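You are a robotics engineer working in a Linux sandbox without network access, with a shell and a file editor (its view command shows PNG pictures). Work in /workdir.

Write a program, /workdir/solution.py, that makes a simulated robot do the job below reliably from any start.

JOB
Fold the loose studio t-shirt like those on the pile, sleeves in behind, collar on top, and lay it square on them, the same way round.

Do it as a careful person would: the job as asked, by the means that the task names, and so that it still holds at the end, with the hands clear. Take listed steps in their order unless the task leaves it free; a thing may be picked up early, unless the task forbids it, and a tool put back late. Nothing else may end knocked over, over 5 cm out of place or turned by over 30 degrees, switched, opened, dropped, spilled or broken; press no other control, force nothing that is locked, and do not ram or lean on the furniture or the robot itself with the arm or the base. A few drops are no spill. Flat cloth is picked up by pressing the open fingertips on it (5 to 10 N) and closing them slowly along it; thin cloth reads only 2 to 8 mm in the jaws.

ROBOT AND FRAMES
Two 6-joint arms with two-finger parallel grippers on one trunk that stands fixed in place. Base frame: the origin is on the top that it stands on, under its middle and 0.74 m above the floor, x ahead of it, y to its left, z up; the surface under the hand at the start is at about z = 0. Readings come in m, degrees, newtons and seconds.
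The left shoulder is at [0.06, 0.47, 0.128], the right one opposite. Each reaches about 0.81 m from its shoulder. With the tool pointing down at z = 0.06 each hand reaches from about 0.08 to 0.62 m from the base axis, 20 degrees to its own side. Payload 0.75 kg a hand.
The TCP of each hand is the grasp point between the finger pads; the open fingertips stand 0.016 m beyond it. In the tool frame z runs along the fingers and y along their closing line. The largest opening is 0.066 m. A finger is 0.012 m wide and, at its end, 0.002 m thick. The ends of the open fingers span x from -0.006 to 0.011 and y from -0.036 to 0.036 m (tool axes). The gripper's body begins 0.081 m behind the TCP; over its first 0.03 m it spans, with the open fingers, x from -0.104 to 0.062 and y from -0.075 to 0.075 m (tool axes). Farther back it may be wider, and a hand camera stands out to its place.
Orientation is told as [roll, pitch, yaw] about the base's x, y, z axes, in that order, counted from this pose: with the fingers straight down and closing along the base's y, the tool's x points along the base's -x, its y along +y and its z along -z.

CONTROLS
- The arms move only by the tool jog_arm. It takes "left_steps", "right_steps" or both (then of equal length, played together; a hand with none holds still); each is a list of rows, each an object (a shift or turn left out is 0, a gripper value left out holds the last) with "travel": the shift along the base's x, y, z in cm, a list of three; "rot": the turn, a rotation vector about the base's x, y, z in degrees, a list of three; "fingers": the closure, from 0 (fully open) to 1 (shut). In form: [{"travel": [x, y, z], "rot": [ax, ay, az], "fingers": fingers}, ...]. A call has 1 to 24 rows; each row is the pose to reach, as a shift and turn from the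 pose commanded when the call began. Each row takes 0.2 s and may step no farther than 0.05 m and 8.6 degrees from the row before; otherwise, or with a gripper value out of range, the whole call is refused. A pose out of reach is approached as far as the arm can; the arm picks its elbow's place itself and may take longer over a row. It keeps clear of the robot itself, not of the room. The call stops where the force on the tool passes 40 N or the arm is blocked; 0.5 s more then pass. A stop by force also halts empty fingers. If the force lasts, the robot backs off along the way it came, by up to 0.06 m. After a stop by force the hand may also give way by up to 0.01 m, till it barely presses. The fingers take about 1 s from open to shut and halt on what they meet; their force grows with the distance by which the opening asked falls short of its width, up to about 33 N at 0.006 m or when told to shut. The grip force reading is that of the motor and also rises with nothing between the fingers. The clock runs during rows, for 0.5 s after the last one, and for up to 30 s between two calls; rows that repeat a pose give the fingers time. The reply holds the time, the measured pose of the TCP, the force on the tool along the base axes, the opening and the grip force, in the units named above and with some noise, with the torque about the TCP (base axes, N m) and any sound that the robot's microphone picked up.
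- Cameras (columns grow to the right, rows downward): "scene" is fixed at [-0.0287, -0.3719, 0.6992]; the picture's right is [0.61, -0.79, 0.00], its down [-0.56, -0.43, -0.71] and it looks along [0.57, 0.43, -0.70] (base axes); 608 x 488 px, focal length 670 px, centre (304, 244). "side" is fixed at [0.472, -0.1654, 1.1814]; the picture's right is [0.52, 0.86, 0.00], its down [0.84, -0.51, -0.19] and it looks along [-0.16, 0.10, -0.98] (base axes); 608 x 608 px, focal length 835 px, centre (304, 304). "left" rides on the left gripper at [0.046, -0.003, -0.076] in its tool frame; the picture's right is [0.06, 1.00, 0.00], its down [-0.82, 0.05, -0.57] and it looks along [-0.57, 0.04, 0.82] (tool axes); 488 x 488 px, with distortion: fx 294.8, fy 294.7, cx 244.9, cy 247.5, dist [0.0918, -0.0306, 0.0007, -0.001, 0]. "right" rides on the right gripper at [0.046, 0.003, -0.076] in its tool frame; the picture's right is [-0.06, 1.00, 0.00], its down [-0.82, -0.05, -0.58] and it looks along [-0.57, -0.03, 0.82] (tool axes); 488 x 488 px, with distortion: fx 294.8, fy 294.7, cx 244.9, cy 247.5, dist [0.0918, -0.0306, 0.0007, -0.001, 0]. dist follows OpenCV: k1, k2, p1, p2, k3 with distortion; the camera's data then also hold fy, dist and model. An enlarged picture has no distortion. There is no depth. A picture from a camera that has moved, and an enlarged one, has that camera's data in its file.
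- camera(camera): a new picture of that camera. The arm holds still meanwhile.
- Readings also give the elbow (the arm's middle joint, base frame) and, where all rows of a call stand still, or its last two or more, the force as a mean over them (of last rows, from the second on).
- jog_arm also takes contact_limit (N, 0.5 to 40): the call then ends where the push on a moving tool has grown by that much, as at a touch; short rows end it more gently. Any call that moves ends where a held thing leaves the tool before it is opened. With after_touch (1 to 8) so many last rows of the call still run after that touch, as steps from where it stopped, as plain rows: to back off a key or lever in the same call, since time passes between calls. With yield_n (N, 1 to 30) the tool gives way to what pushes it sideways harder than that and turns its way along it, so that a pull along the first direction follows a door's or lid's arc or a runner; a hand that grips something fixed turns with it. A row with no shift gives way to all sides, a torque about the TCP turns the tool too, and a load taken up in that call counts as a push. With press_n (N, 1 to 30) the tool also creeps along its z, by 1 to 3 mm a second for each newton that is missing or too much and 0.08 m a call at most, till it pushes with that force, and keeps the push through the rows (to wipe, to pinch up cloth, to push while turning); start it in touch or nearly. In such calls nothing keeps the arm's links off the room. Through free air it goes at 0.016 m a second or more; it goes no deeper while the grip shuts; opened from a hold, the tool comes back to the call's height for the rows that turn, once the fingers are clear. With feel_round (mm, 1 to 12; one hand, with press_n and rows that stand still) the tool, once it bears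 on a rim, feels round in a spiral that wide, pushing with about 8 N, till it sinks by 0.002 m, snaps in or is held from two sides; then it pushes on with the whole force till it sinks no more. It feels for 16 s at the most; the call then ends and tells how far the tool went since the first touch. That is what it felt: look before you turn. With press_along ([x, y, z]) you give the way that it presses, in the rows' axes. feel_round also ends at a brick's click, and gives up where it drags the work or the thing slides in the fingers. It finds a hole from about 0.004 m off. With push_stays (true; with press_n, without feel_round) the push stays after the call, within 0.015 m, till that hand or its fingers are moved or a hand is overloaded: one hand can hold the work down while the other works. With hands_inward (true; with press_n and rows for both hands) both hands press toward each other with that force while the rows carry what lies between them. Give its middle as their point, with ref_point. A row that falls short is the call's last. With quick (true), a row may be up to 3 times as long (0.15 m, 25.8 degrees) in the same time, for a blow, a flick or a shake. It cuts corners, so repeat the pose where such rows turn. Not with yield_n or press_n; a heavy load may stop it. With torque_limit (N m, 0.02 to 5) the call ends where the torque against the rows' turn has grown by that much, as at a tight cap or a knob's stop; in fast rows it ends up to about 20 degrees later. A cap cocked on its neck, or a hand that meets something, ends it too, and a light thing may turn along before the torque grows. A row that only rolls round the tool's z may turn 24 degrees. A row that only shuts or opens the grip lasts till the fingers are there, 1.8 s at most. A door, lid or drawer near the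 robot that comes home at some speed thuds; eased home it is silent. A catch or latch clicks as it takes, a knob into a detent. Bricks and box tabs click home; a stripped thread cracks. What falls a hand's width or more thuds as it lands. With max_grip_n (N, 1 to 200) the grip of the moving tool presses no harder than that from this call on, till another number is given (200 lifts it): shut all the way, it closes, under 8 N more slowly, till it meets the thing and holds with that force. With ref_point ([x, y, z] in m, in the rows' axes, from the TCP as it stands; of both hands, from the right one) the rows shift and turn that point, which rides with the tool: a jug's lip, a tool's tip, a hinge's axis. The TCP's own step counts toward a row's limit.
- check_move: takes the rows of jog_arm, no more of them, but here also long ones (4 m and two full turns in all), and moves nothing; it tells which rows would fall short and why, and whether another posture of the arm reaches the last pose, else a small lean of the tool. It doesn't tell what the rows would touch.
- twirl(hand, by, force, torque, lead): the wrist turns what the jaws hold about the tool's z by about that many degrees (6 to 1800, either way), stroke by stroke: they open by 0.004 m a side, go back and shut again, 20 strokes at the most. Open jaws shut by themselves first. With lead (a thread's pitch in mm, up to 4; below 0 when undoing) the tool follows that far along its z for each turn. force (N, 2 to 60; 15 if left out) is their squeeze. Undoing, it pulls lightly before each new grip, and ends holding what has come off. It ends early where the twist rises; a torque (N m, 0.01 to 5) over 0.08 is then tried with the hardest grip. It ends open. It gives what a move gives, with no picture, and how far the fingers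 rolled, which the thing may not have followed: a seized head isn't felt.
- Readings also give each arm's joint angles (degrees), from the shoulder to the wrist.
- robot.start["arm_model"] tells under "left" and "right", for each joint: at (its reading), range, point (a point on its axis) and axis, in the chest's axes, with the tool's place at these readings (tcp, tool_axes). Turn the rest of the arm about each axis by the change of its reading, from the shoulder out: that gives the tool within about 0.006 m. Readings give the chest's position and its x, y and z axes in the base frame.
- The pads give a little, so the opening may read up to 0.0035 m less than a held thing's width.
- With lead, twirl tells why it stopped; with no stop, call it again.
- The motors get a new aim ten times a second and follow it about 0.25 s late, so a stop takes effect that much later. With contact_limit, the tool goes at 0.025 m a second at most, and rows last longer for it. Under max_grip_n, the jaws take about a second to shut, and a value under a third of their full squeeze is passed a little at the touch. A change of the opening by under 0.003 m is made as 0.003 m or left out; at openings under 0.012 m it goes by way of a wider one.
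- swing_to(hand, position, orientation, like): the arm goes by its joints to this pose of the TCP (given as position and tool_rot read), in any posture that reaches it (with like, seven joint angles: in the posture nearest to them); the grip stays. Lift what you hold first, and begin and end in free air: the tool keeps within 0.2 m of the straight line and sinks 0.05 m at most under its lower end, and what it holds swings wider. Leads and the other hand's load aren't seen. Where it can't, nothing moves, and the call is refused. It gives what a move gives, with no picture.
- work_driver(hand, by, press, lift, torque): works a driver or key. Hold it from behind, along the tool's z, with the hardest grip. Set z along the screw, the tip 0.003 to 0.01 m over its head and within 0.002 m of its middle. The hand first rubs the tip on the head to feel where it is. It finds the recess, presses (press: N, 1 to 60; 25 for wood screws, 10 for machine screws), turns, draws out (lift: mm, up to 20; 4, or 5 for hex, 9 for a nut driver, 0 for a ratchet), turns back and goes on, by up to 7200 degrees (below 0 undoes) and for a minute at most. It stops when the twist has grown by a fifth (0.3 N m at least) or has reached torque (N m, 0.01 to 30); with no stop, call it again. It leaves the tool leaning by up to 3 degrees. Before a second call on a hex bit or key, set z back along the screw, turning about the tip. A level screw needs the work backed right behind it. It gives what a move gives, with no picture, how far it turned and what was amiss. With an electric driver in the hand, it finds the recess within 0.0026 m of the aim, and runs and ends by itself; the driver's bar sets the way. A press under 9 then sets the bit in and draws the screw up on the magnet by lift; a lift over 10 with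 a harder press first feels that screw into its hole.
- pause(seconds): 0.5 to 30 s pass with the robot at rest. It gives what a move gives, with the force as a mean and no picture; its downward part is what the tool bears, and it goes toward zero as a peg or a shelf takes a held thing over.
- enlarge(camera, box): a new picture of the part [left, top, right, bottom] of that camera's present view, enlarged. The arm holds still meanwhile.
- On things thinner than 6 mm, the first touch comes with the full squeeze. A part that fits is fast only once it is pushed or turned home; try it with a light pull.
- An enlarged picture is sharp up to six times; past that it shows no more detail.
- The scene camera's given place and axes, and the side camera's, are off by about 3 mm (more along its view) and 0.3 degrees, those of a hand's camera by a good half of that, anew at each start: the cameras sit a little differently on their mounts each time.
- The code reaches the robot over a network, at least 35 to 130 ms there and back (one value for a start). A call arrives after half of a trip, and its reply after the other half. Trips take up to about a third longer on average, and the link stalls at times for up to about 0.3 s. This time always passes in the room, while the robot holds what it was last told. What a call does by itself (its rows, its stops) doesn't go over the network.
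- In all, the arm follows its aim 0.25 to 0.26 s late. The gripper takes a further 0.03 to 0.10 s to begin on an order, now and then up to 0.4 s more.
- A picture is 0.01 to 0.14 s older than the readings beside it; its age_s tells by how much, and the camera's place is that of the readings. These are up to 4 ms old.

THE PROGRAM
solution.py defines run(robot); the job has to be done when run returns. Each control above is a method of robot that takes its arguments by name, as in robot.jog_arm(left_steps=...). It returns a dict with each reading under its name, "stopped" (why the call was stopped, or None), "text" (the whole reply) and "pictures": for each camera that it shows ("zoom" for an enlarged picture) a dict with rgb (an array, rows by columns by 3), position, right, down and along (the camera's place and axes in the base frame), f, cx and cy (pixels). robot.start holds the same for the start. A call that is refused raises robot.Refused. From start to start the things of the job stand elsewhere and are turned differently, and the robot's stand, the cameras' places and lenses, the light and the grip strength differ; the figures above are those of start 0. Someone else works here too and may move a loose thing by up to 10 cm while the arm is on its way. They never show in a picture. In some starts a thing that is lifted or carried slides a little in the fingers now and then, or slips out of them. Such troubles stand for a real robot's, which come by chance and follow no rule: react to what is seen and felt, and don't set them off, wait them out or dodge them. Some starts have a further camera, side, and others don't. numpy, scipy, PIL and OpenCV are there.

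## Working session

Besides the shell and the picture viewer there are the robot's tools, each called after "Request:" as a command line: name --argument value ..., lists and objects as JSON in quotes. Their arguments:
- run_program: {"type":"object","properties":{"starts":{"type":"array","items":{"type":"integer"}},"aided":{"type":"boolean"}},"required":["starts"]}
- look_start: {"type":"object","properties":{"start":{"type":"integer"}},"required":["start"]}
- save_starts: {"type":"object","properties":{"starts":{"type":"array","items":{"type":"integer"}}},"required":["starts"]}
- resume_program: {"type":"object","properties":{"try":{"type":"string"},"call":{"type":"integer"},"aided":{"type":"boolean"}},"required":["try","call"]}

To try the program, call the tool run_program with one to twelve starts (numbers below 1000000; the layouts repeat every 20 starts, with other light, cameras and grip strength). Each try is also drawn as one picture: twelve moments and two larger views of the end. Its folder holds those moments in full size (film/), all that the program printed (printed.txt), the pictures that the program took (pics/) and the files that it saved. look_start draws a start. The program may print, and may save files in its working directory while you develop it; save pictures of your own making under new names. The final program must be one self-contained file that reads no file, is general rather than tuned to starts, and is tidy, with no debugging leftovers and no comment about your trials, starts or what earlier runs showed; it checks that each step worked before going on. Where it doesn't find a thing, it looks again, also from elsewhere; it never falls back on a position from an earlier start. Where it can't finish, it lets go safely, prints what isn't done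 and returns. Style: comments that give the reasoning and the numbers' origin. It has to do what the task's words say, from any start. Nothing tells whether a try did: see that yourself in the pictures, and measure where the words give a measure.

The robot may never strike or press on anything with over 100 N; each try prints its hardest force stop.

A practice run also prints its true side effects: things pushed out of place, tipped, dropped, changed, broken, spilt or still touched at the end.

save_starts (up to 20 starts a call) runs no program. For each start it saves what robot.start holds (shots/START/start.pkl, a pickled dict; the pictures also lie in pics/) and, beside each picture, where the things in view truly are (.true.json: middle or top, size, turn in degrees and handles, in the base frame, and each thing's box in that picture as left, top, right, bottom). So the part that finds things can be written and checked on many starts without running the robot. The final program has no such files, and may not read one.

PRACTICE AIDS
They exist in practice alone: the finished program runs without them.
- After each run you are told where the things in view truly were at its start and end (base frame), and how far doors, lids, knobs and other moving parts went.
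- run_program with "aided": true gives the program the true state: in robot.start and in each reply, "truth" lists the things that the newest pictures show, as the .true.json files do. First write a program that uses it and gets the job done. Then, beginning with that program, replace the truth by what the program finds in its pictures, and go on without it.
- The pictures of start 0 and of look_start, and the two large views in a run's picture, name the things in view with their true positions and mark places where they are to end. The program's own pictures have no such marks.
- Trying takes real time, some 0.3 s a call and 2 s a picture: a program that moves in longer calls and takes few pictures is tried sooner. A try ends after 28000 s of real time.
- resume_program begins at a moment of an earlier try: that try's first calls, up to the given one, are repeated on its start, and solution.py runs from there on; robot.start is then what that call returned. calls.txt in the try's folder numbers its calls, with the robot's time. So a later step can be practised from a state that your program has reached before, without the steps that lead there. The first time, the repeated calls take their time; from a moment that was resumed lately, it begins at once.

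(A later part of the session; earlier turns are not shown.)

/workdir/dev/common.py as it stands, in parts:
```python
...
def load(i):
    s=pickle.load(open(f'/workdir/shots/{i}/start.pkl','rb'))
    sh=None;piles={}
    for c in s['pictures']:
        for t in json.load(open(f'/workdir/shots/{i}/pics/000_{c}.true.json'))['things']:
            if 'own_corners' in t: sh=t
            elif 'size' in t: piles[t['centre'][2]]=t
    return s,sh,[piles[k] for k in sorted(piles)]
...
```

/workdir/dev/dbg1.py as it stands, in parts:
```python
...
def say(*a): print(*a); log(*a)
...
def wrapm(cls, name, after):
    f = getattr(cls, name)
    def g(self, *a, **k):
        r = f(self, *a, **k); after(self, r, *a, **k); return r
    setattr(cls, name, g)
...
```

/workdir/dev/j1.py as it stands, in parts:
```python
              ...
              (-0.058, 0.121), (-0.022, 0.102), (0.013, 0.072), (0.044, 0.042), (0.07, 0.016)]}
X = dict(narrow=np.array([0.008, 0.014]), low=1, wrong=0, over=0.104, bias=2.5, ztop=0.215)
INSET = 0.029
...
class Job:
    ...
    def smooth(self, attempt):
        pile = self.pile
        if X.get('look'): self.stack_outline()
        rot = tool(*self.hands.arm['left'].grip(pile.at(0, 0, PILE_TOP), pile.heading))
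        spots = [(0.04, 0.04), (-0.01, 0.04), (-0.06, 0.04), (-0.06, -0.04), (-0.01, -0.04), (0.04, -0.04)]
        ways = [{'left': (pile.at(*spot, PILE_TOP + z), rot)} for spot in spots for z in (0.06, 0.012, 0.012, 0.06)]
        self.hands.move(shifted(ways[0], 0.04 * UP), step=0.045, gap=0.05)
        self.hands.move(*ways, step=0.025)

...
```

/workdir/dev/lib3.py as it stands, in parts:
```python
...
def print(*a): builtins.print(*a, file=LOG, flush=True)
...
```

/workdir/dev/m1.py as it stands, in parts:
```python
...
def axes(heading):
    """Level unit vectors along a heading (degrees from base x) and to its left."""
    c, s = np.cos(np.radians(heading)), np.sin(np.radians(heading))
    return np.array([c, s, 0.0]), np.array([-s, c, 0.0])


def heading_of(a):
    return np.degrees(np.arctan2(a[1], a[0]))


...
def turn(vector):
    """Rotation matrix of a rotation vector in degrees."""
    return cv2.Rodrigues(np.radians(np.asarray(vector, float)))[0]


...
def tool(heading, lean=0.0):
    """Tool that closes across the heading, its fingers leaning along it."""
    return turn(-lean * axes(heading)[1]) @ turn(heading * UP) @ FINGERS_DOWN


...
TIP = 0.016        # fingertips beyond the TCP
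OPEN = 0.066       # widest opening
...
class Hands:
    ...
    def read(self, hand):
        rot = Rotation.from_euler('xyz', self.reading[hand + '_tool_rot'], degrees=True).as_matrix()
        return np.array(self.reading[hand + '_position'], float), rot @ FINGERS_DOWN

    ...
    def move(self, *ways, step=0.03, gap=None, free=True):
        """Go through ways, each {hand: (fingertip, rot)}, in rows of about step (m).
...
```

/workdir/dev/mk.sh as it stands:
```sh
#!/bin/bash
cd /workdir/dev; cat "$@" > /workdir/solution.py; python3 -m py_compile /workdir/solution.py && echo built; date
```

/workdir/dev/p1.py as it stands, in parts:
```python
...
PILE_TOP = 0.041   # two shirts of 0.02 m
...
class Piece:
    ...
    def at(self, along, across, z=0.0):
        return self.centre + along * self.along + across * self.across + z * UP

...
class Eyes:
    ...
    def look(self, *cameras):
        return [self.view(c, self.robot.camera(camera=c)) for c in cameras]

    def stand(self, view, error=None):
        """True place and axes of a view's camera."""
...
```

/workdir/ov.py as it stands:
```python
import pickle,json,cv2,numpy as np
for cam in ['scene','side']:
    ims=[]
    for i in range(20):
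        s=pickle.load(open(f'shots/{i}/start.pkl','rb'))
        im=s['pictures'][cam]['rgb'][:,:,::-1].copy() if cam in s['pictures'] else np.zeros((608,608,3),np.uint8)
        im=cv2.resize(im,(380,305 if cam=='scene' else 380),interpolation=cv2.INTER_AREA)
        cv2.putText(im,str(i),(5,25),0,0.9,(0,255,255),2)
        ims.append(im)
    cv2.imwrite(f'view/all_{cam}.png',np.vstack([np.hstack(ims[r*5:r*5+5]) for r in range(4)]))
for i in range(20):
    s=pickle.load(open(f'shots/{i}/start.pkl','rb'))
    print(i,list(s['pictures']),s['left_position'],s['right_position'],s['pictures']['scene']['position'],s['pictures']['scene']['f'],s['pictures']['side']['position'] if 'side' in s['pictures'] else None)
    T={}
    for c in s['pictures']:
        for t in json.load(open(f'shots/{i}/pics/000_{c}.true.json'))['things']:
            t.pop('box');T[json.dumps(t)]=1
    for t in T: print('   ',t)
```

View /workdir/view/m.png

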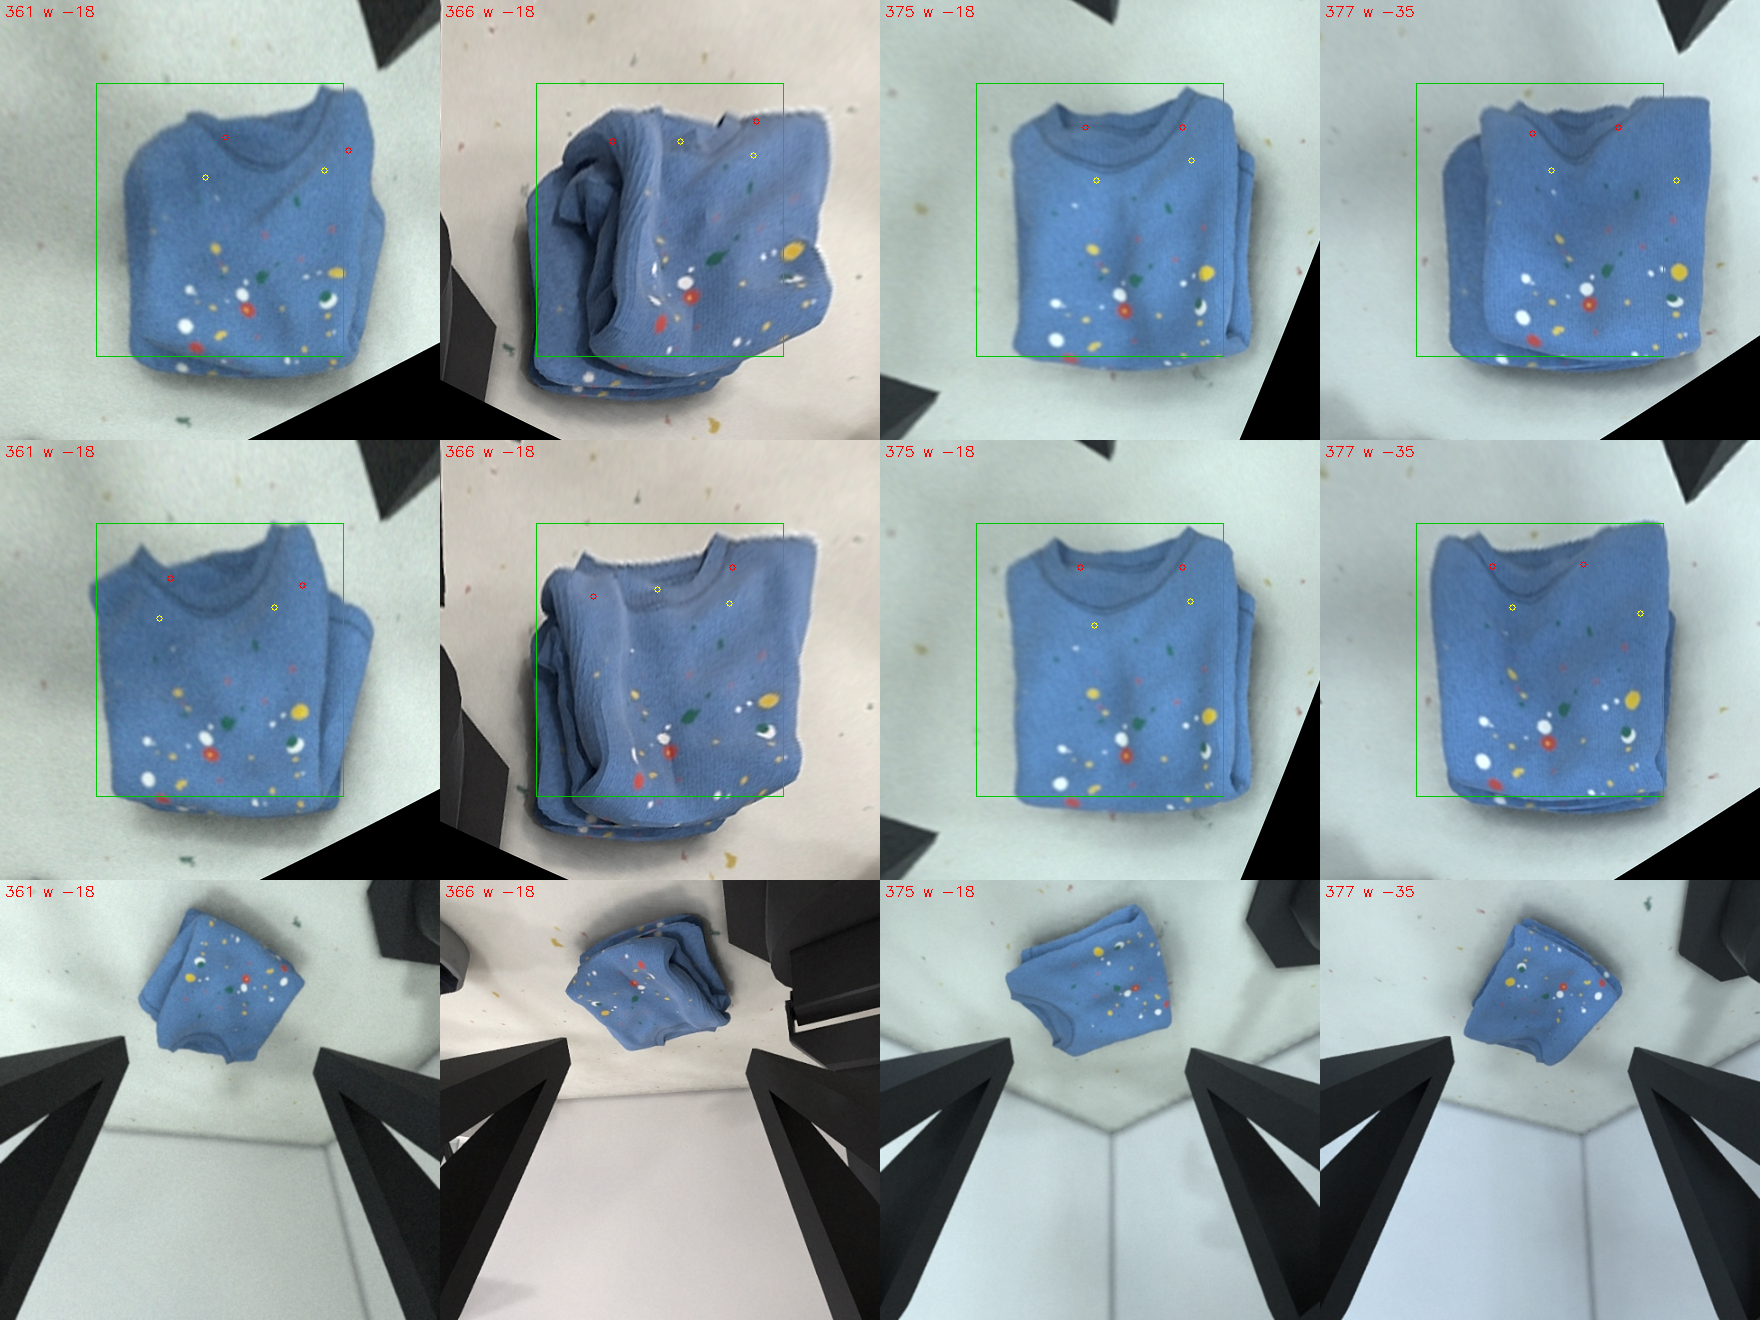

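```bash
cd /workdir/dev; ls -d /workdir/runs/02[2-6]_* | awk -F'start' '{ if ($2%20==6) print $0}'; grep -n -A14 "^P " /workdir/runs/026_start366/log.txt | cut -c1-200 | head -50; PER=6 N=300 python3 ov.py 026 360,380,367,387,372,392,361,363,366,364,375,377 0.15 right:packet-1:0.34,-0.05,0.02 2>/dev/null
```

```text
/workdir/runs/022_start266
/workdir/runs/023_start286
/workdir/runs/024_start306
/workdir/runs/026_start366
49:P 202 173
50-    (344 -51) 3.4 L 202 W 173 top 42 box [87 88][-99  67][-86 -77][ 78 -97] own [65 49][ 59 -44][42 10][ 46 -48] neck [100   5]
51-t=76.3 left [ 35 210 290] err=[ 5  2 -1] w=0.0659 q=[104. -12.  90. -13. 112. 126.] right [ 300 -330  220] err=[-5  0  1] w=0.066 q=[ 29. -13. 103.   6.  94.  -9.]
52-agree 1.00 [('left', 1.0)]
53-pile (151 261) 7.9 L 182 W 173 err [ 3 -4] -1.1
54-t=79.1 left [326  -1 186] err=[-4 -1  3] w=0.0659 q=[60. 33. 47.  2. 93. 65.]
55-t=80.3 left [326  -1  81] err=[ 1 -2  3] w=0.0659 q=[59. 36. 60.  2. 79. 64.]
56-agree 0.93 [('scene', 0.76), ('side', 1.0)]
57-agree 0.87 [('scene', 0.0), ('side', 0.87)]
58-t=81.3 left [326  -1  46] err=[2 1 0] w=0.0659 q=[59. 37. 66.  3. 73. 64.]
59-t=82.1 left [326  -1  18] err=[ 1  0 -1] w=0.0659 q=[59. 39. 68.  3. 68. 64.]
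60-pinch 0.0086
61-   tips [ 0 -5  0]
62-t=88.6 left [326  -6  46] err=[ 0  2 -5] w=0.0083 q=[60. 40. 62.  2. 76. 64.]
63-t=91.6 left [139 270  60] err=[ 0  1 -1] w=0.0082 q=[ 67. -13. 135.   1.  67.  77.]
```

View /workdir/view/m.png

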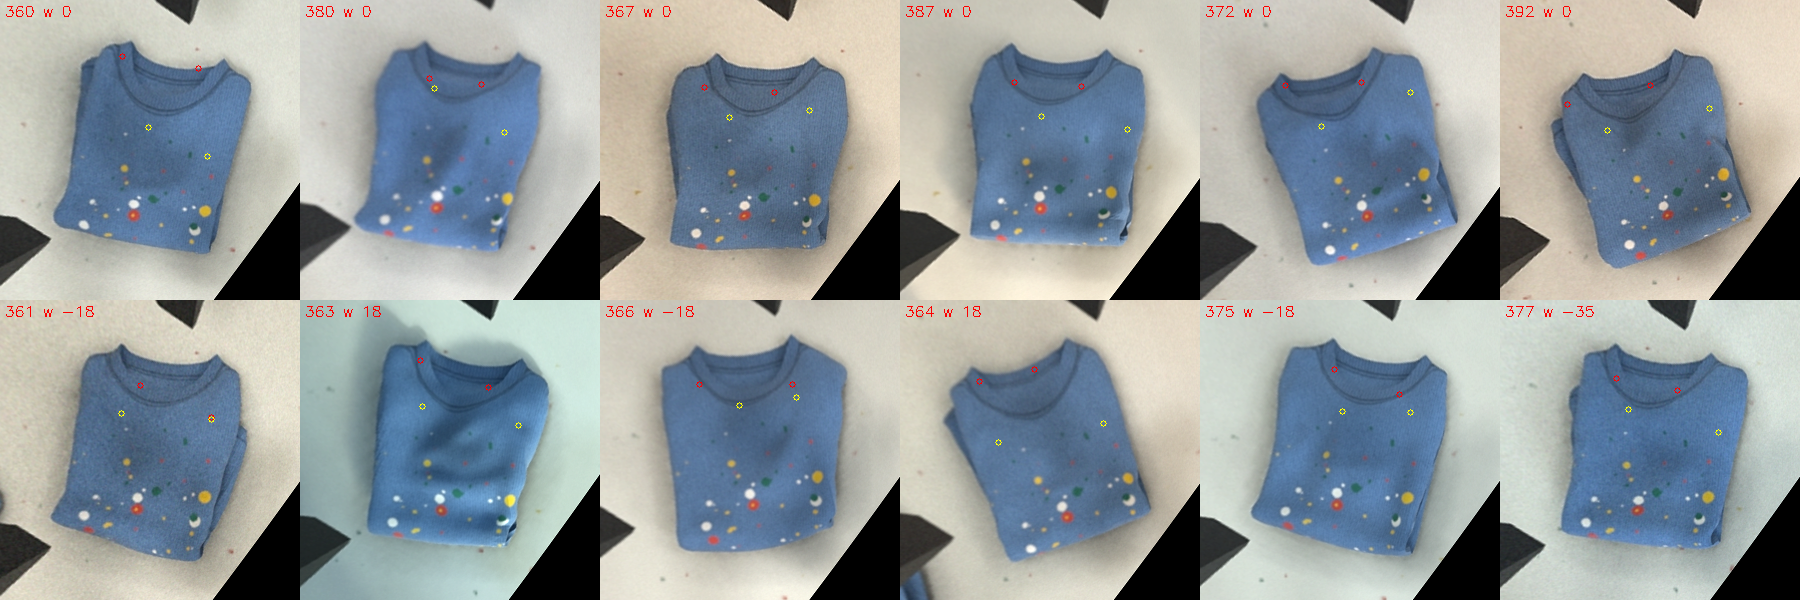

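View /workdir/runs/026_start366/film.png

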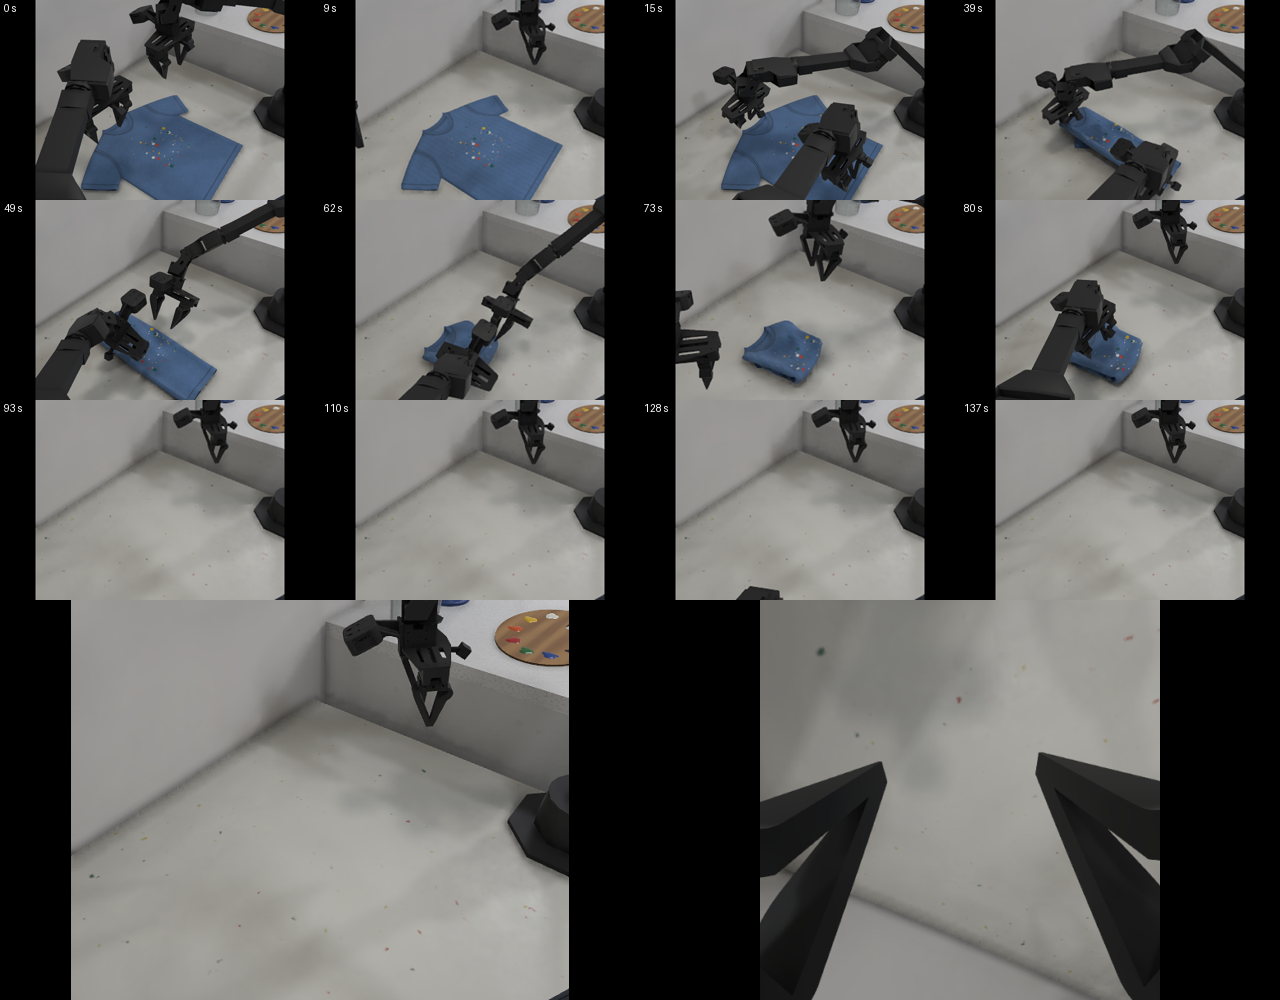

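```bash
cd /workdir/dev; grep -h "in true pile frame" /workdir/runs/026_start366/log.txt /workdir/runs/024_start306/log.txt /workdir/runs/023_start286/log.txt /workdir/runs/022_start266/log.txt | cut -c1-220; for r in 022:266 023:286 024:306; do PER=1 N=400 python3 ov.py ${r%:*} ${r#*:} 0.16 left:-1:P 2>/dev/null; cp ../view/m.png /tmp/m_${r#*:}.png; done; PER=1 N=400 python3 ov.py 026 366 0.16 side:-1:P 2>/dev/null;  cp ../view/m.png /tmp/m_366.png; python3 -c "
import cv2,numpy as np
cv2.imwrite('/workdir/view/m.png',np.hstack([cv2.imread(f'/tmp/m_{s}.png') for s in (266,286,306,366)]))"; grep -h "in true pile frame" /workdir/runs/026_*/log.txt | cut -c1-220
```

```text
    pile err [ 3 -4] -1.1 truly moved [0 0] 0 in true pile frame: top 93 box [103  32][-97  44][-87 -99][  80 -128] own [57 34][ 72 -70][ 57 -15][ 47 -68] neck [100 -20]
    pile err [  5 -10] 0.9 truly moved [-2  6] -2 in true pile frame: top 90 box [97 52][-99  52][-91 -85][  78 -109] own [46 49][ 67 -54][52  2][ 40 -50] neck [96 -2]
    pile err [  5 -10] 0.9 truly moved [-2  6] -2 in true pile frame: top 80 box [104  51][-103   54][-94 -87][  78 -110] own [46 49][ 67 -53][52  2][ 41 -50] neck [97 -2]
    pile err [10 -4] -3.9 truly moved [0 0] 0 in true pile frame: top 89 box [91 90][-67  92][-81 -74][ 96 -83] own [90 34][ 77 -42][60  6][ 65 -24] neck [112  10]
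    pile err [14  5] -5.1 truly moved [0 0] 0 in true pile frame: top 73 box [98 93][-71  92][-84 -74][ 83 -99] own [91 35][ 77 -43][60  6][ 66 -25] neck [108  11]
    pile err [12 -3] -2.9 truly moved [0 0] 0 in true pile frame: top 96 box [78 76][-81  61][-86 -71][102 -98] own [65 28][ 64 -15][55 23][ 61 -47] neck [104 -14]
    pile err [11 -7] -2.8 truly moved [0 0] 0 in true pile frame: top 88 box [81 78][-89  64][-95 -70][103 -97] own [66 29][ 64 -15][56 22][ 61 -47] neck [103 -13]
    pile err [-5  1] -0.5 truly moved [0 0] 0 in true pile frame: top 95 box [-77  80][-105  -68][ 64 -97][83 45] own [67 34][ 82 -47][9 9][ -9 -61] neck [ 75 -15]
    pile err [-5  1] -0.5 truly moved [0 0] 0 in true pile frame: top 95 box [-77  80][-105  -68][ 64 -97][83 45] own [67 34][ 82 -47][9 9][ -9 -61] neck [ 75 -15]
    pile err [-5  1] -0.5 truly moved [0 0] 0 in true pile frame: top 86 box [-82  81][-106  -69][ 64 -97][88 45] own [66 35][ 82 -46][ 9 10][-10 -63] neck [ 80 -16]
    pile err [-5 -2] -0.0 truly moved [0 0] 0 in true pile frame: top 98 box [-85  52][-96 -95][ 92 -97][58 51] own [60 -4][ 50 -93][31 11][ 36 -76] neck [ 87 -25]
    pile err [-4 -4] -0.0 truly moved [-1  2] 0 in true pile frame: top 100 box [-84  77][-97 -72][ 96 -62][58 85] own [60 34][ 54 -60][32 43][ 37 -40] neck [90  9]
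    pile err [-4 -4] -0.0 truly moved [-1  2] 0 in true pile frame: top 74 box [-92  79][-100  -72][ 96 -62][61 92] own [59 36][ 54 -60][31 44][ 38 -40] neck [91 11]
    pile err [-5 -4] 0.3 truly moved [0 0] 0 in true pile frame: top 89 box [-100   76][-96 -61][ 75 -84][50 97] own [69 70][68 -9][30 50][ 25 -48] neck [82  1]
    pile err [-5 -4] 0.3 truly moved [0 0] 0 in true pile frame: top 89 box [-100   76][-96 -61][ 75 -84][50 97] own [69 70][68 -9][30 50][ 25 -48] neck [82  1]
    pile err [-5 -4] 0.3 truly moved [0 0] 0 in true pile frame: top 75 box [-103   75][-98 -61][ 76 -83][77 81] own [71 68][68 -9][28 50][ 26 -49] neck [83  2]
    pile err [1 3] -0.2 truly moved [0 0] 0 in true pile frame: top 89 box [86 81][-85  91][-93 -53][ 78 -68] own [85 61][87 -5][29 61][ 11 -40] neck [89  7]
    pile err [1 3] -0.2 truly moved [0 0] 0 in true pile frame: top 89 box [86 81][-85  91][-93 -53][ 78 -68] own [85 61][87 -5][29 61][ 11 -40] neck [89  7]
    pile err [1 3] -0.2 truly moved [0 0] 0 in true pile frame: top 72 box [89 83][-89  91][-94 -52][ 73 -72] own [86 59][87 -5][30 64][ 11 -41] neck [89  9]
    pile err [ 3 -4] -1.1 truly moved [0 0] 0 in true pile frame: top 93 box [103  32][-97  44][-87 -99][  80 -128] own [57 34][ 72 -70][ 57 -15][ 47 -68] neck [100 -20]
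    pile err [  5 -10] 0.9 truly moved [-2  6] -2 in true pile frame: top 90 box [97 52][-99  52][-91 -85][  78 -109] own [46 49][ 67 -54][52  2][ 40 -50] neck [96 -2]
    pile err [  5 -10] 0.9 truly moved [-2  6] -2 in true pile frame: top 80 box [104  51][-103   54][-94 -87][  78 -110] own [46 49][ 67 -53][52  2][ 41 -50] neck [97 -2]
    pile err [ 1 -2] -0.2 truly moved [0 0] 0 in true pile frame: top 90 box [-82  69][-93 -76][ 78 -93][80 75] own [70 53][ 64 -30][39 26][ 47 -55] neck [93 -9]
    pile err [ 1 -2] -0.2 truly moved [0 0] 0 in true pile frame: top 90 box [-82  69][-93 -76][ 78 -93][80 75] own [70 53][ 64 -30][39 26][ 47 -55] neck [93 -9]
    pile err [ 1 -2] -0.2 truly moved [0 0] 0 in true pile frame: top 78 box [-88  71][-95 -74][ 78 -92][83 76] own [73 53][ 63 -30][37 27][ 46 -56] neck [92 -8]
    pile err [-7  4] -0.6 truly moved [0 0] 0 in true pile frame: top 93 box [104  45][-79  72][-101  -72][  71 -100] own [77 61][ 64 -34][38 31][ 38 -65] neck [91 -6]
    pile err [-7  4] -0.6 truly moved [0 0] 0 in true pile frame: top 93 box [104  45][-79  72][-101  -72][  71 -100] own [77 61][ 64 -34][38 31][ 38 -65] neck [91 -6]
    pile err [-7  4] -0.6 truly moved [0 0] 0 in true pile frame: top 83 box [87 71][-85  74][-102  -72][ 73 -98] own [80 61][ 64 -34][37 31][ 38 -65] neck [93 -5]
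    pile err [-8 -2] 0.2 truly moved [0 0] 0 in true pile frame: top 84 box [-91  51][ -87 -104][ 97 -86][71 69] own [67 11][ 68 -60][29  2][ 43 -67] neck [ 89 -12]
    pile err [-8 -2] 0.2 truly moved [0 0] 0 in true pile frame: top 84 box [-91  51][ -87 -104][ 97 -86][71 69] own [67 11][ 68 -60][29  2][ 43 -67] neck [ 89 -12]
    pile err [-8 -2] 0.2 truly moved [0 0] 0 in true pile frame: top 76 box [-96  52][ -93 -104][ 97 -87][76 70] own [67 14][ 68 -60][25  4][ 43 -66] neck [ 91 -11]
    pile err [-3 -2] -0.2 truly moved [0 0] 0 in true pile frame: top 93 box [-92  26][ -88 -119][  88 -126][74 40] own [63  5][ 67 -57][36 -9][ 29 -99] neck [ 89 -33]
    pile err [-2 -5] -1.2 truly moved [0 3] 1 in true pile frame: top 94 box [-87  56][-84 -93][ 94 -91][88 61] own [68 33][ 70 -30][38 19][ 33 -71] neck [92  0]
    pile err [-2 -5] -1.2 truly moved [0 3] 1 in true pile frame: top 87 box [83 69][-91  55][-91 -93][ 91 -94] own [68 35][ 70 -31][38 20][ 34 -73] neck [91 -1]
    pile err [ 0 -7] -0.5 truly moved [0 0] 0 in true pile frame: top 84 box [-95  47][-89 -84][100 -85][77 61] own [57 20][ 81 -41][63 12][ 33 -68] neck [ 88 -15]
    pile err [ 0 -7] -0.5 truly moved [0 0] 0 in true pile frame: top 84 box [-95  47][-89 -84][100 -85][77 61] own [57 20][ 81 -41][63 12][ 33 -68] neck [ 88 -15]
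    pile err [ 0 -7] -0.5 truly moved [0 0] 0 in true pile frame: top 74 box [-100   48][-92 -86][ 99 -87][85 60] own [57 18][ 80 -39][65 11][ 34 -70] neck [ 93 -17]
    pile err [-1 -3] 0.4 truly moved [0 2] 0 in true pile frame: top 87 box [-80  67][-93 -86][  83 -100][112  40] own [75 43][ 69 -48][38  4][ 24 -80] neck [97 -9]
    pile err [-1 -3] 0.4 truly moved [0 2] 0 in true pile frame: top 87 box [-80  67][-93 -86][  83 -100][112  40] own [75 43][ 69 -48][38  4][ 24 -80] neck [97 -9]
    pile err [-1 -3] 0.4 truly moved [0 2] 0 in true pile frame: top 79 box [-87  67][-95 -86][  82 -101][93 63] own [78 42][ 69 -49][38  6][ 24 -81] neck [99 -9]
    pile err [-8  6] -0.3 truly moved [0 0] 0 in true pile frame: top 89 box [107  49][-93  67][-91 -80][ 89 -78] own [70 58][ 69 -13][35 34][ 28 -61] neck [94 -2]
    pile err [-8  6] -0.3 truly moved [0 0] 0 in true pile frame: top 89 box [107  49][-93  67][-91 -80][ 89 -78] own [70 58][ 69 -13][35 34][ 28 -61] neck [94 -2]
    pile err [-8  6] -0.3 truly moved [0 0] 0 in true pile frame: top 81 box [86 73][-97  68][-97 -78][ 84 -83] own [71 59][ 69 -13][35 36][ 29 -61] neck [96  0]
```

View /workdir/view/m.png

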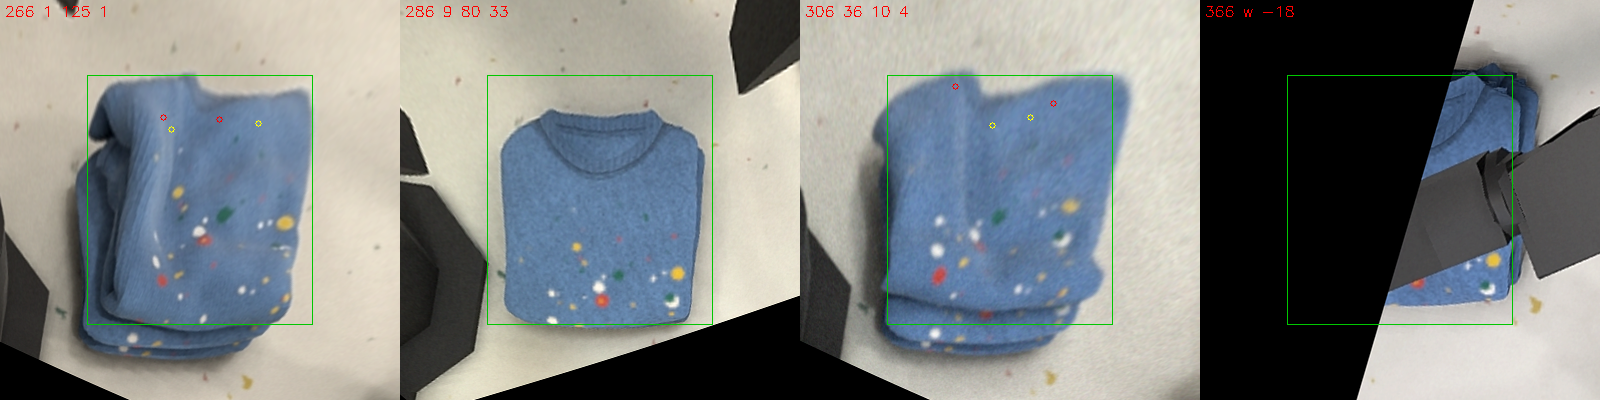

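```bash
cd /workdir/dev; cat st.py; python3 st.py 026 2>/dev/null; python3 st.py 025 2>/dev/null; python3 - <<'E'
import pickle
D=pickle.load(open('/workdir/runs/026_start380/dump.pkl','rb'))
for t in D[-1]['truth']: print(t)
E
```

```text
# widths of strip / packet / final from the outline, in the true frame
from ov import *
def pts(R,d,z,c,u,lim):
    v=R.view(d); pl,fr=R.eyes.stand(v); P=S.meet(pl,v.edge@fr.T,z)-c; w=np.array([-u[1],u[0],0]); Q=np.c_[P@u,P@w]
    return Q[(abs(Q[:,0])<lim)&(abs(Q[:,1])<0.135)]
def side(Q,a,b,s):
    m=Q[(Q[:,0]>a)&(Q[:,0]<b)&(Q[:,1]*s>0.03)]; return int(1000*np.median(m[:,1])) if len(m) else 0
import re
for f in sorted(glob.glob(f'/workdir/runs/{sys.argv[1]}_start*')):
    st=f.split('start')[-1]; R=Run(sys.argv[1],st); L=open(f+'/log.txt').read(); out=st+' '+open(f+'/printed.txt').readline().strip()[:14].ljust(14)
    M=re.findall(r'\((\d+) (-?\d+)\) (-?[\d.]+) L (\d+) W (\d+) top (\d+) box (.*) own (.*) neck \[ *(-?\d+) +(-?\d+)\]',L)
    try:
        m=[x for x in M if int(x[3])>300 and int(x[4])<300][0]; c=np.array([int(m[0]),int(m[1]),0])/1000; u=S.axes(float(m[2]))[0]
        Q=pts(R,R.pick('right','strip0'),0.007,c,u,0.22)
        out+=' S '+' '.join('%d/%d'%(side(Q,a,a+0.05,1),side(Q,a,a+0.05,-1)) for a in (-0.18,-0.03,0.11))+' nk %3s top %s'%(m[9],m[5])
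        m=[x for x in M if int(x[3])<300][0]; c=np.array([int(m[0]),int(m[1]),0])/1000; u=S.axes(float(m[2]))[0]
        Q=pts(R,R.pick('right','packet0'),0.014,c,u,0.14); own=np.array(re.findall(r'-?\d+',m[7]),int)
        out+=' | P L%s '%m[3]+' '.join('%d/%d'%(side(Q,a,a+0.04,1),side(Q,a,a+0.04,-1)) for a in (-0.075,-0.02,0.035))+' nk %s %3s hem %d %d top %s'%(m[8],m[9],own[0],own[2],m[5])
        d=R.pick('left','inspect-1'); sh,pl=R.truth(d); c=np.array([*pl['centre'][:2],0]); u=S.axes((pl['yaw']+180)%180-90)[0]
        Q=pts(R,d,0.05,c,u,0.14); out+=' | F %d..%d %d..%d'%(*(1000*np.r_[Q[:,0].min(),Q[:,0].max(),Q[:,1].min(),Q[:,1].max()]),)
    except IndexError: pass
    print(out)
360 w 0            S 71/-82 67/-84 65/-75 nk  -1 top 25 | P L195 76/-80 79/-81 82/-84 nk 86  -5 hem 82 86 top 37 | F -112..95 -90..91
361 w -18          S 73/-79 69/-81 68/-72 nk  -1 top 25 | P L196 77/-79 81/-88 87/-78 nk 97  11 hem 61 47 top 44 | F -111..102 -109..95
363 w 18           S 73/-74 68/-77 67/-71 nk  -4 top 25 | P L193 72/-74 79/-79 83/-86 nk 91  -4 hem 77 64 top 38 | F -109..85 -91..94
364 w 18           S 74/-79 71/-80 71/-75 nk -10 top 25 | P L191 78/-75 79/-78 87/-80 nk 88  -6 hem 88 81 top 37 | F -98..109 -71..104
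366 w -18          S 74/-71 75/-76 74/-75 nk   1 top 25 | P L202 81/-80 84/-85 87/-94 nk 100   5 hem 65 59 top 42 | F -127..95 -115..90
367 w 0            S 72/-76 70/-78 67/-76 nk  -7 top 25 | P L186 78/-76 84/-83 85/-89 nk 92  -4 hem 64 63 top 44 | F -102..101 -97..82
372 w 0            S 74/-78 72/-78 69/-73 nk  -8 top 25 | P L189 77/-77 79/-77 85/-84 nk 99  -3 hem 90 71 top 41 | F -109..91 -87..92
375 w -18          S 75/-79 72/-79 71/-75 nk  -7 top 22 | P L195 80/-82 79/-83 85/-83 nk 98   0 hem 73 63 top 38 | F -110..97 -109..70
377 w -35          S 77/-77 73/-77 72/-72 nk   9 top 25 | P L192 77/-80 81/-82 80/-87 nk 89   3 hem 64 60 top 45 | F -108..103 -95..81
380 w 0            S 67/-70 59/-76 62/-71 nk  -9 top 26 | P L192 69/-73 73/-78 81/-82 nk 93  -5 hem 65 70 top 41 | F -113..108 -101..66
387 w 0            S 74/-75 74/-76 73/-73 nk  -1 top 23 | P L191 77/-81 80/-82 85/-86 nk 92   3 hem 62 63 top 38 | F -100..102 -103..84
392 w 0            S 73/-77 69/-82 71/-77 nk  -9 top 24 | P L184 78/-76 80/-76 87/-85 nk 98  -9 hem 77 70 top 41 | F -110..87 -74..94
320 A              S 70/-79 68/-80 62/-77 nk  -9 top 25 | P L188 74/-78 80/-85 86/-90 nk 94  -1 hem 77 80 top 40 | F -112..87 -118..80
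321 B              S 76/-72 74/-77 74/-72 nk   6 top 25 | P L195 83/-84 86/-90 88/-86 nk 95  15 hem 85 64 top 37 | F -107..94 -108..86
323 A              S 63/-69 61/-74 60/-68 nk   2 top 28 | P L196 73/-74 74/-80 78/-78 nk 89   9 hem 81 75 top 44 | F -109..98 -92..75
327 A              S 74/-77 69/-81 71/-79 nk  11 top 25 | P L191 75/-88 89/-90 100/-94 nk 96   8 hem 72 67 top 41 | F -106..108 -117..98
330 B              S 64/-75 61/-76 59/-74 nk -23 top 26 | P L188 73/-76 81/-78 83/-79 nk 84  -7 hem 98 92 top 41 | F -109..110 -81..94
331 A              S 70/-73 68/-83 69/-71 nk  -6 top 32 | P L188 79/-78 80/-78 88/-85 nk 95   5 hem 78 71 top 43 | F -103..101 -85..89
332 A              S 90/-82 70/-83 71/-79 nk  -6 top 22 | P L188 84/-82 88/-89 96/-92 nk 102   6 hem 92 67 top 43 | F -110..94 -90..107
333 A              S 75/-81 68/-81 66/-74 nk  -2 top 25 | P L190 79/-79 81/-82 85/-79 nk 89   7 hem 92 82 top 40 | F -107..101 -96..98
338 B              S 69/-72 69/-78 66/-71 nk -12 top 26 | P L192 78/-81 83/-86 86/-81 nk 103 -10 hem 75 45 top 41 | F -109..101 -98..93
340 B              S 75/-70 63/-78 68/-72 nk  -4 top 25 | P L202 78/-81 81/-85 84/-81 nk 98  -1 hem 74 60 top 37 | F -104..120 -93..98
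347 B              S 74/-74 70/-79 73/-76 nk  10 top 25 | P L194 77/-83 92/-85 97/-89 nk 92   2 hem 73 65 top 38 | F -112..108 -115..97
352 B              S 76/-81 71/-84 72/-76 nk   0 top 26 | P L190 82/-83 87/-84 100/-90 nk 105  -4 hem 73 81 top 41 | F -109..91 -86..99
{'name': 'blue studio t-shirt', 'centre': [0.221, 0.222, 0.054], 'corners': [[0.155, 0.319, 0.052], [0.114, 0.191, 0.053], [0.292, 0.121, 0.064], [0.332, 0.263, 0.047]], 'top_z': 0.074, 'own_corners': [[0.291, 0.234, 0.042], [0.292, 0.173, 0.046], [0.296, 0.225, 0.051], [0.238, 0.16, 0.057]], 'lies_open': 0.26, 'neck': [0.312, 0.189, 0.042]}
{'name': 'folded blue t-shirt', 'centre': [0.231, 0.238, 0.03], 'size': [0.18, 0.199, 0.02], 'yaw': -111.0, 'tilt': 0, 'foot_top_z': [0.02, 0.041]}
{'name': 'folded blue t-shirt', 'centre': [0.231, 0.229, 0.01], 'size': [0.18, 0.199, 0.02], 'yaw': -114.0, 'tilt': 0, 'foot_top_z': [-0.002, 0.022]}
```

```bash
cd /workdir/dev; python3 - <<'E'
import cv2,numpy as np,glob
ims=[]
for f in sorted(glob.glob('/workdir/runs/026_start*/film.png')):
    im=cv2.imread(f); a=im[600:1000,:640]; a=cv2.resize(a,(480,300),interpolation=cv2.INTER_AREA); cv2.putText(a,f.split('start')[1][:3],(4,16),0,0.6,(0,0,255),2); ims.append(a)
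cv2.imwrite('/workdir/view/m.png',np.vstack([np.hstack(ims[i:i+4]) for i in (0,4,8)]))
E
```

```text
(no output)
```

View /workdir/view/m.png

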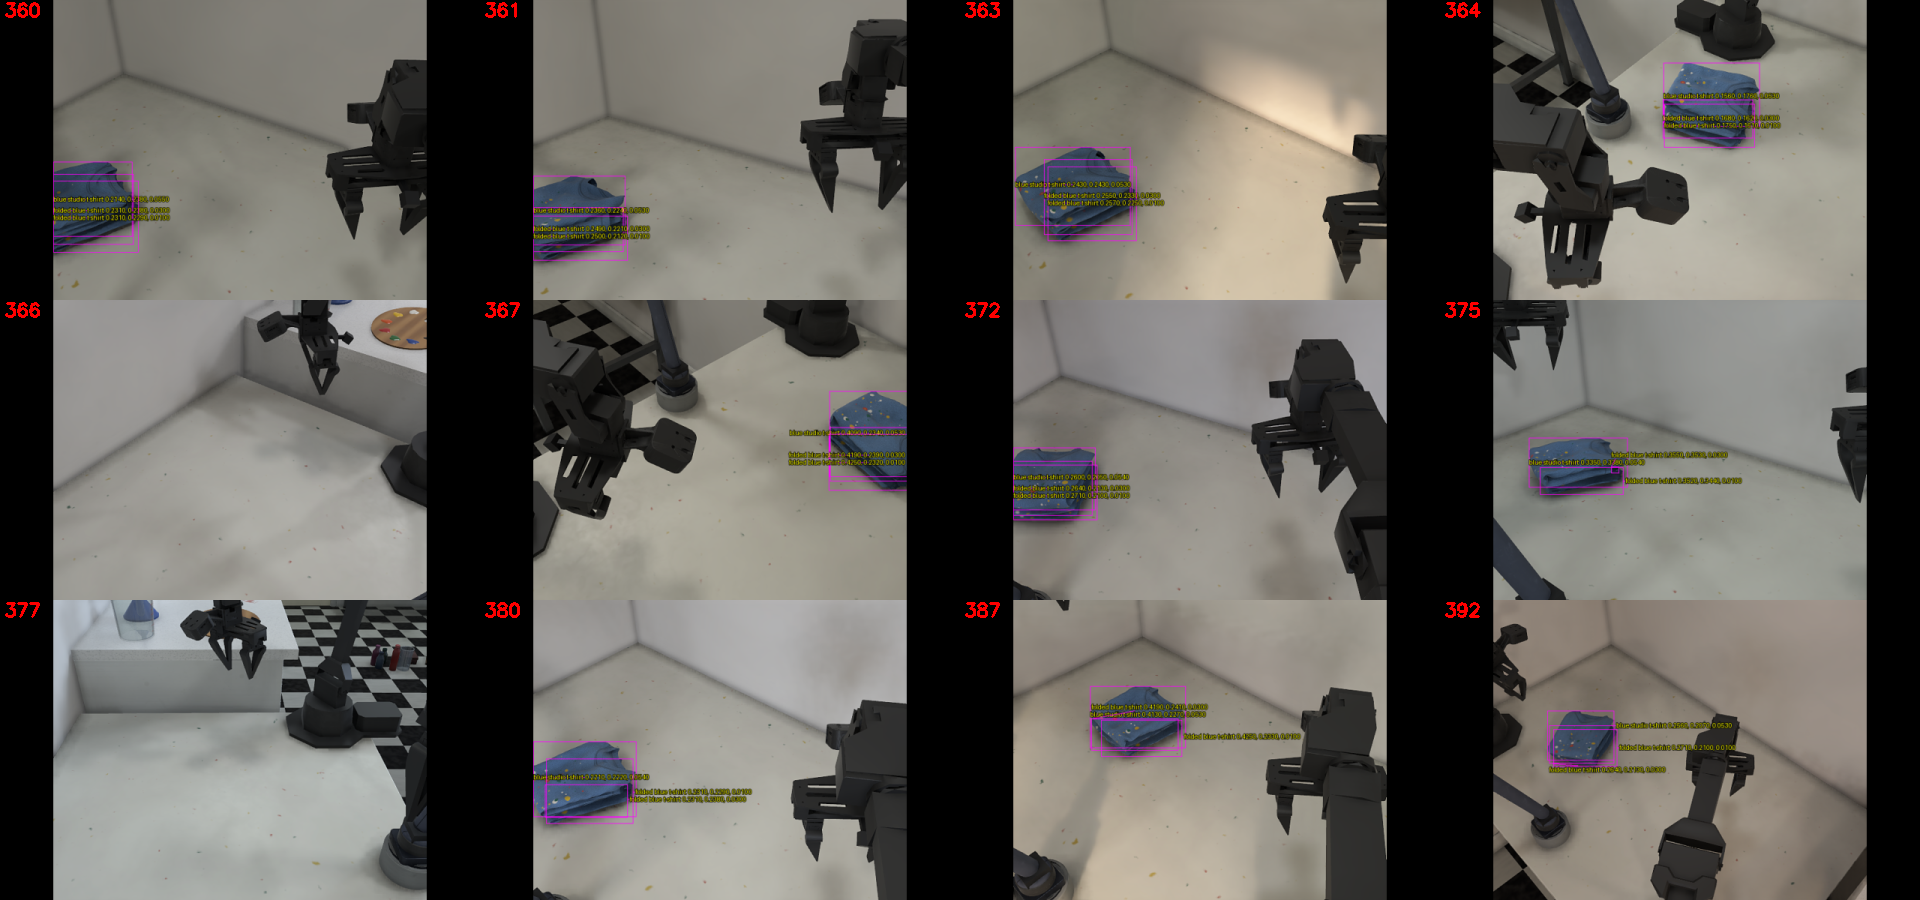

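```bash
cd /workdir/dev; cp j1.py j1_026.py; python3 - <<'E'
s=open('j1.py').read()
s=s.replace("narrow=np.array([0.008, 0.014])","narrow=np.array([0.004, 0.009]), pat=0")
s=s.replace('''        ways = [{'left': (pile.at(*spot, PILE_TOP + z), rot)} for spot in spots for z in (0.06, 0.012, 0.012, 0.06)]
''','''        deep = 0.012
        if X['pat']:
            spots = [(a, s * b) for s, row in ((1, (0.055, 0.02, -0.02, -0.06)), (-1, (-0.06, -0.02, 0.02, 0.055))) for a in row for b in (0.045,)]
            spots += [(0.04, 0), (0, 0), (-0.05, 0)]
            deep = 0.004
        ways = [{'left': (pile.at(*spot, PILE_TOP + z), rot)} for spot in spots for z in (0.06, deep, deep, 0.06)]
''')
open('j1.py','w').write(s)
E
cat > x1.py <<'E'

def vary(k):
    p = int(k in (402, 408, 410, 413, 416, 419))
    say('pat', p); X.update(pat=p, look=1)
def lowview(j, r=None):
    t = j.pile.at(0, 0, 0.05); h = heading_of(t - j.hands.arm['right'].shoulder); rot = tool(h, 56)
    sight = turn(-16 * axes(h)[1]) @ rot[:, 2]
    j.hands.move({'right': (t - 0.36 * sight - rot @ [0.046, 0, -0.076 - TIP], rot)}, step=0.045, gap=OPEN)
    v = j.eyes.look('right')[0]; pl, fr = j.eyes.stand(v)
    x, y = cv2.projectPoints(((t - pl) @ fr)[None], np.zeros(3), np.zeros(3), v.lens, v.dist)[0][0, 0]
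    z = j.hands.robot.enlarge(camera='right', box=[int(max(0, x - 115)), int(max(0, y - 70)), int(min(487, x + 115)), int(y + 70)])
    cv2.imwrite('low.png', z['pictures']['zoom']['rgb'][:, :, ::-1])
wrapm(Job, 'do', lowview)
E
./mk.sh m1.py p1.py j1.py dbg1.py x1.py; OMP_NUM_THREADS=1 python3 fake2.py 402 405 408 406 2>&1 | cut -c1-250
```

```text
built
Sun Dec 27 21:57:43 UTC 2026
CRASH r, *a, **k); return r
                          ~~~~~^^^^^^^^^^^^^^^^^^
  File "/workdir/solution.py", line 942, in lowview
    v = j.eyes.look('right')[0]; pl, fr = j.eyes.stand(v)
        ~~~~~~~~~~~~~~~~~~~~^^^
IndexError: list index out of range

402 124
   5 joint right 100 [0.188 0.021 0.161] [ 75.   4. 116.   3.   4.  -3.]
CRASH r, *a, **k); return r
                          ~~~~~^^^^^^^^^^^^^^^^^^
  File "/workdir/solution.py", line 942, in lowview
    v = j.eyes.look('right')[0]; pl, fr = j.eyes.stand(v)
        ~~~~~~~~~~~~~~~~~~~~^^^
IndexError: list index out of range

405 104
   8 joint right 110 [0.21  0.081 0.165] [ 75.  15. 100.   1.   9.  -1.]
CRASH r, *a, **k); return r
                          ~~~~~^^^^^^^^^^^^^^^^^^
  File "/workdir/solution.py", line 942, in lowview
    v = j.eyes.look('right')[0]; pl, fr = j.eyes.stand(v)
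        ~~~~~~~~~~~~~~~~~~~~^^^
IndexError: list index out of range

408 122
   6 trunk left 0 [0.06  0.148 0.271]
   6 joint right 100 [0.121 0.018 0.161] [ 83.   2. 119.   5.   3.  -6.]
   6 trunk right 100 [0.121 0.018 0.161]
CRASH r, *a, **k); return r
                          ~~~~~^^^^^^^^^^^^^^^^^^
  File "/workdir/solution.py", line 942, in lowview
    v = j.eyes.look('right')[0]; pl, fr = j.eyes.stand(v)
        ~~~~~~~~~~~~~~~~~~~~^^^
IndexError: list index out of range

406 112
```

```bash
cd /workdir/dev; sed -i "s/h = heading_of(t - j.hands.arm\['right'\].shoulder); rot = tool(h, 56)/h = 90 + (25 if t[0] < 0.25 else 0); rot = tool(h, 46)/" x1.py; ./mk.sh m1.py p1.py j1.py dbg1.py x1.py; OMP_NUM_THREADS=1 python3 fake2.py 402 405 408 409 410 411 413 414 416 418 419 406 2>&1 | grep -E "^ +[0-9]+ |^[0-9]"
```

```text
built
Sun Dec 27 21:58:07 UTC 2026
402 124
405 103
408 122
409 124
410 117
411 103
413 118
414 104
416 117
418 102
419 114
   6 trunk left 0 [0.06  0.148 0.271]
406 112
```

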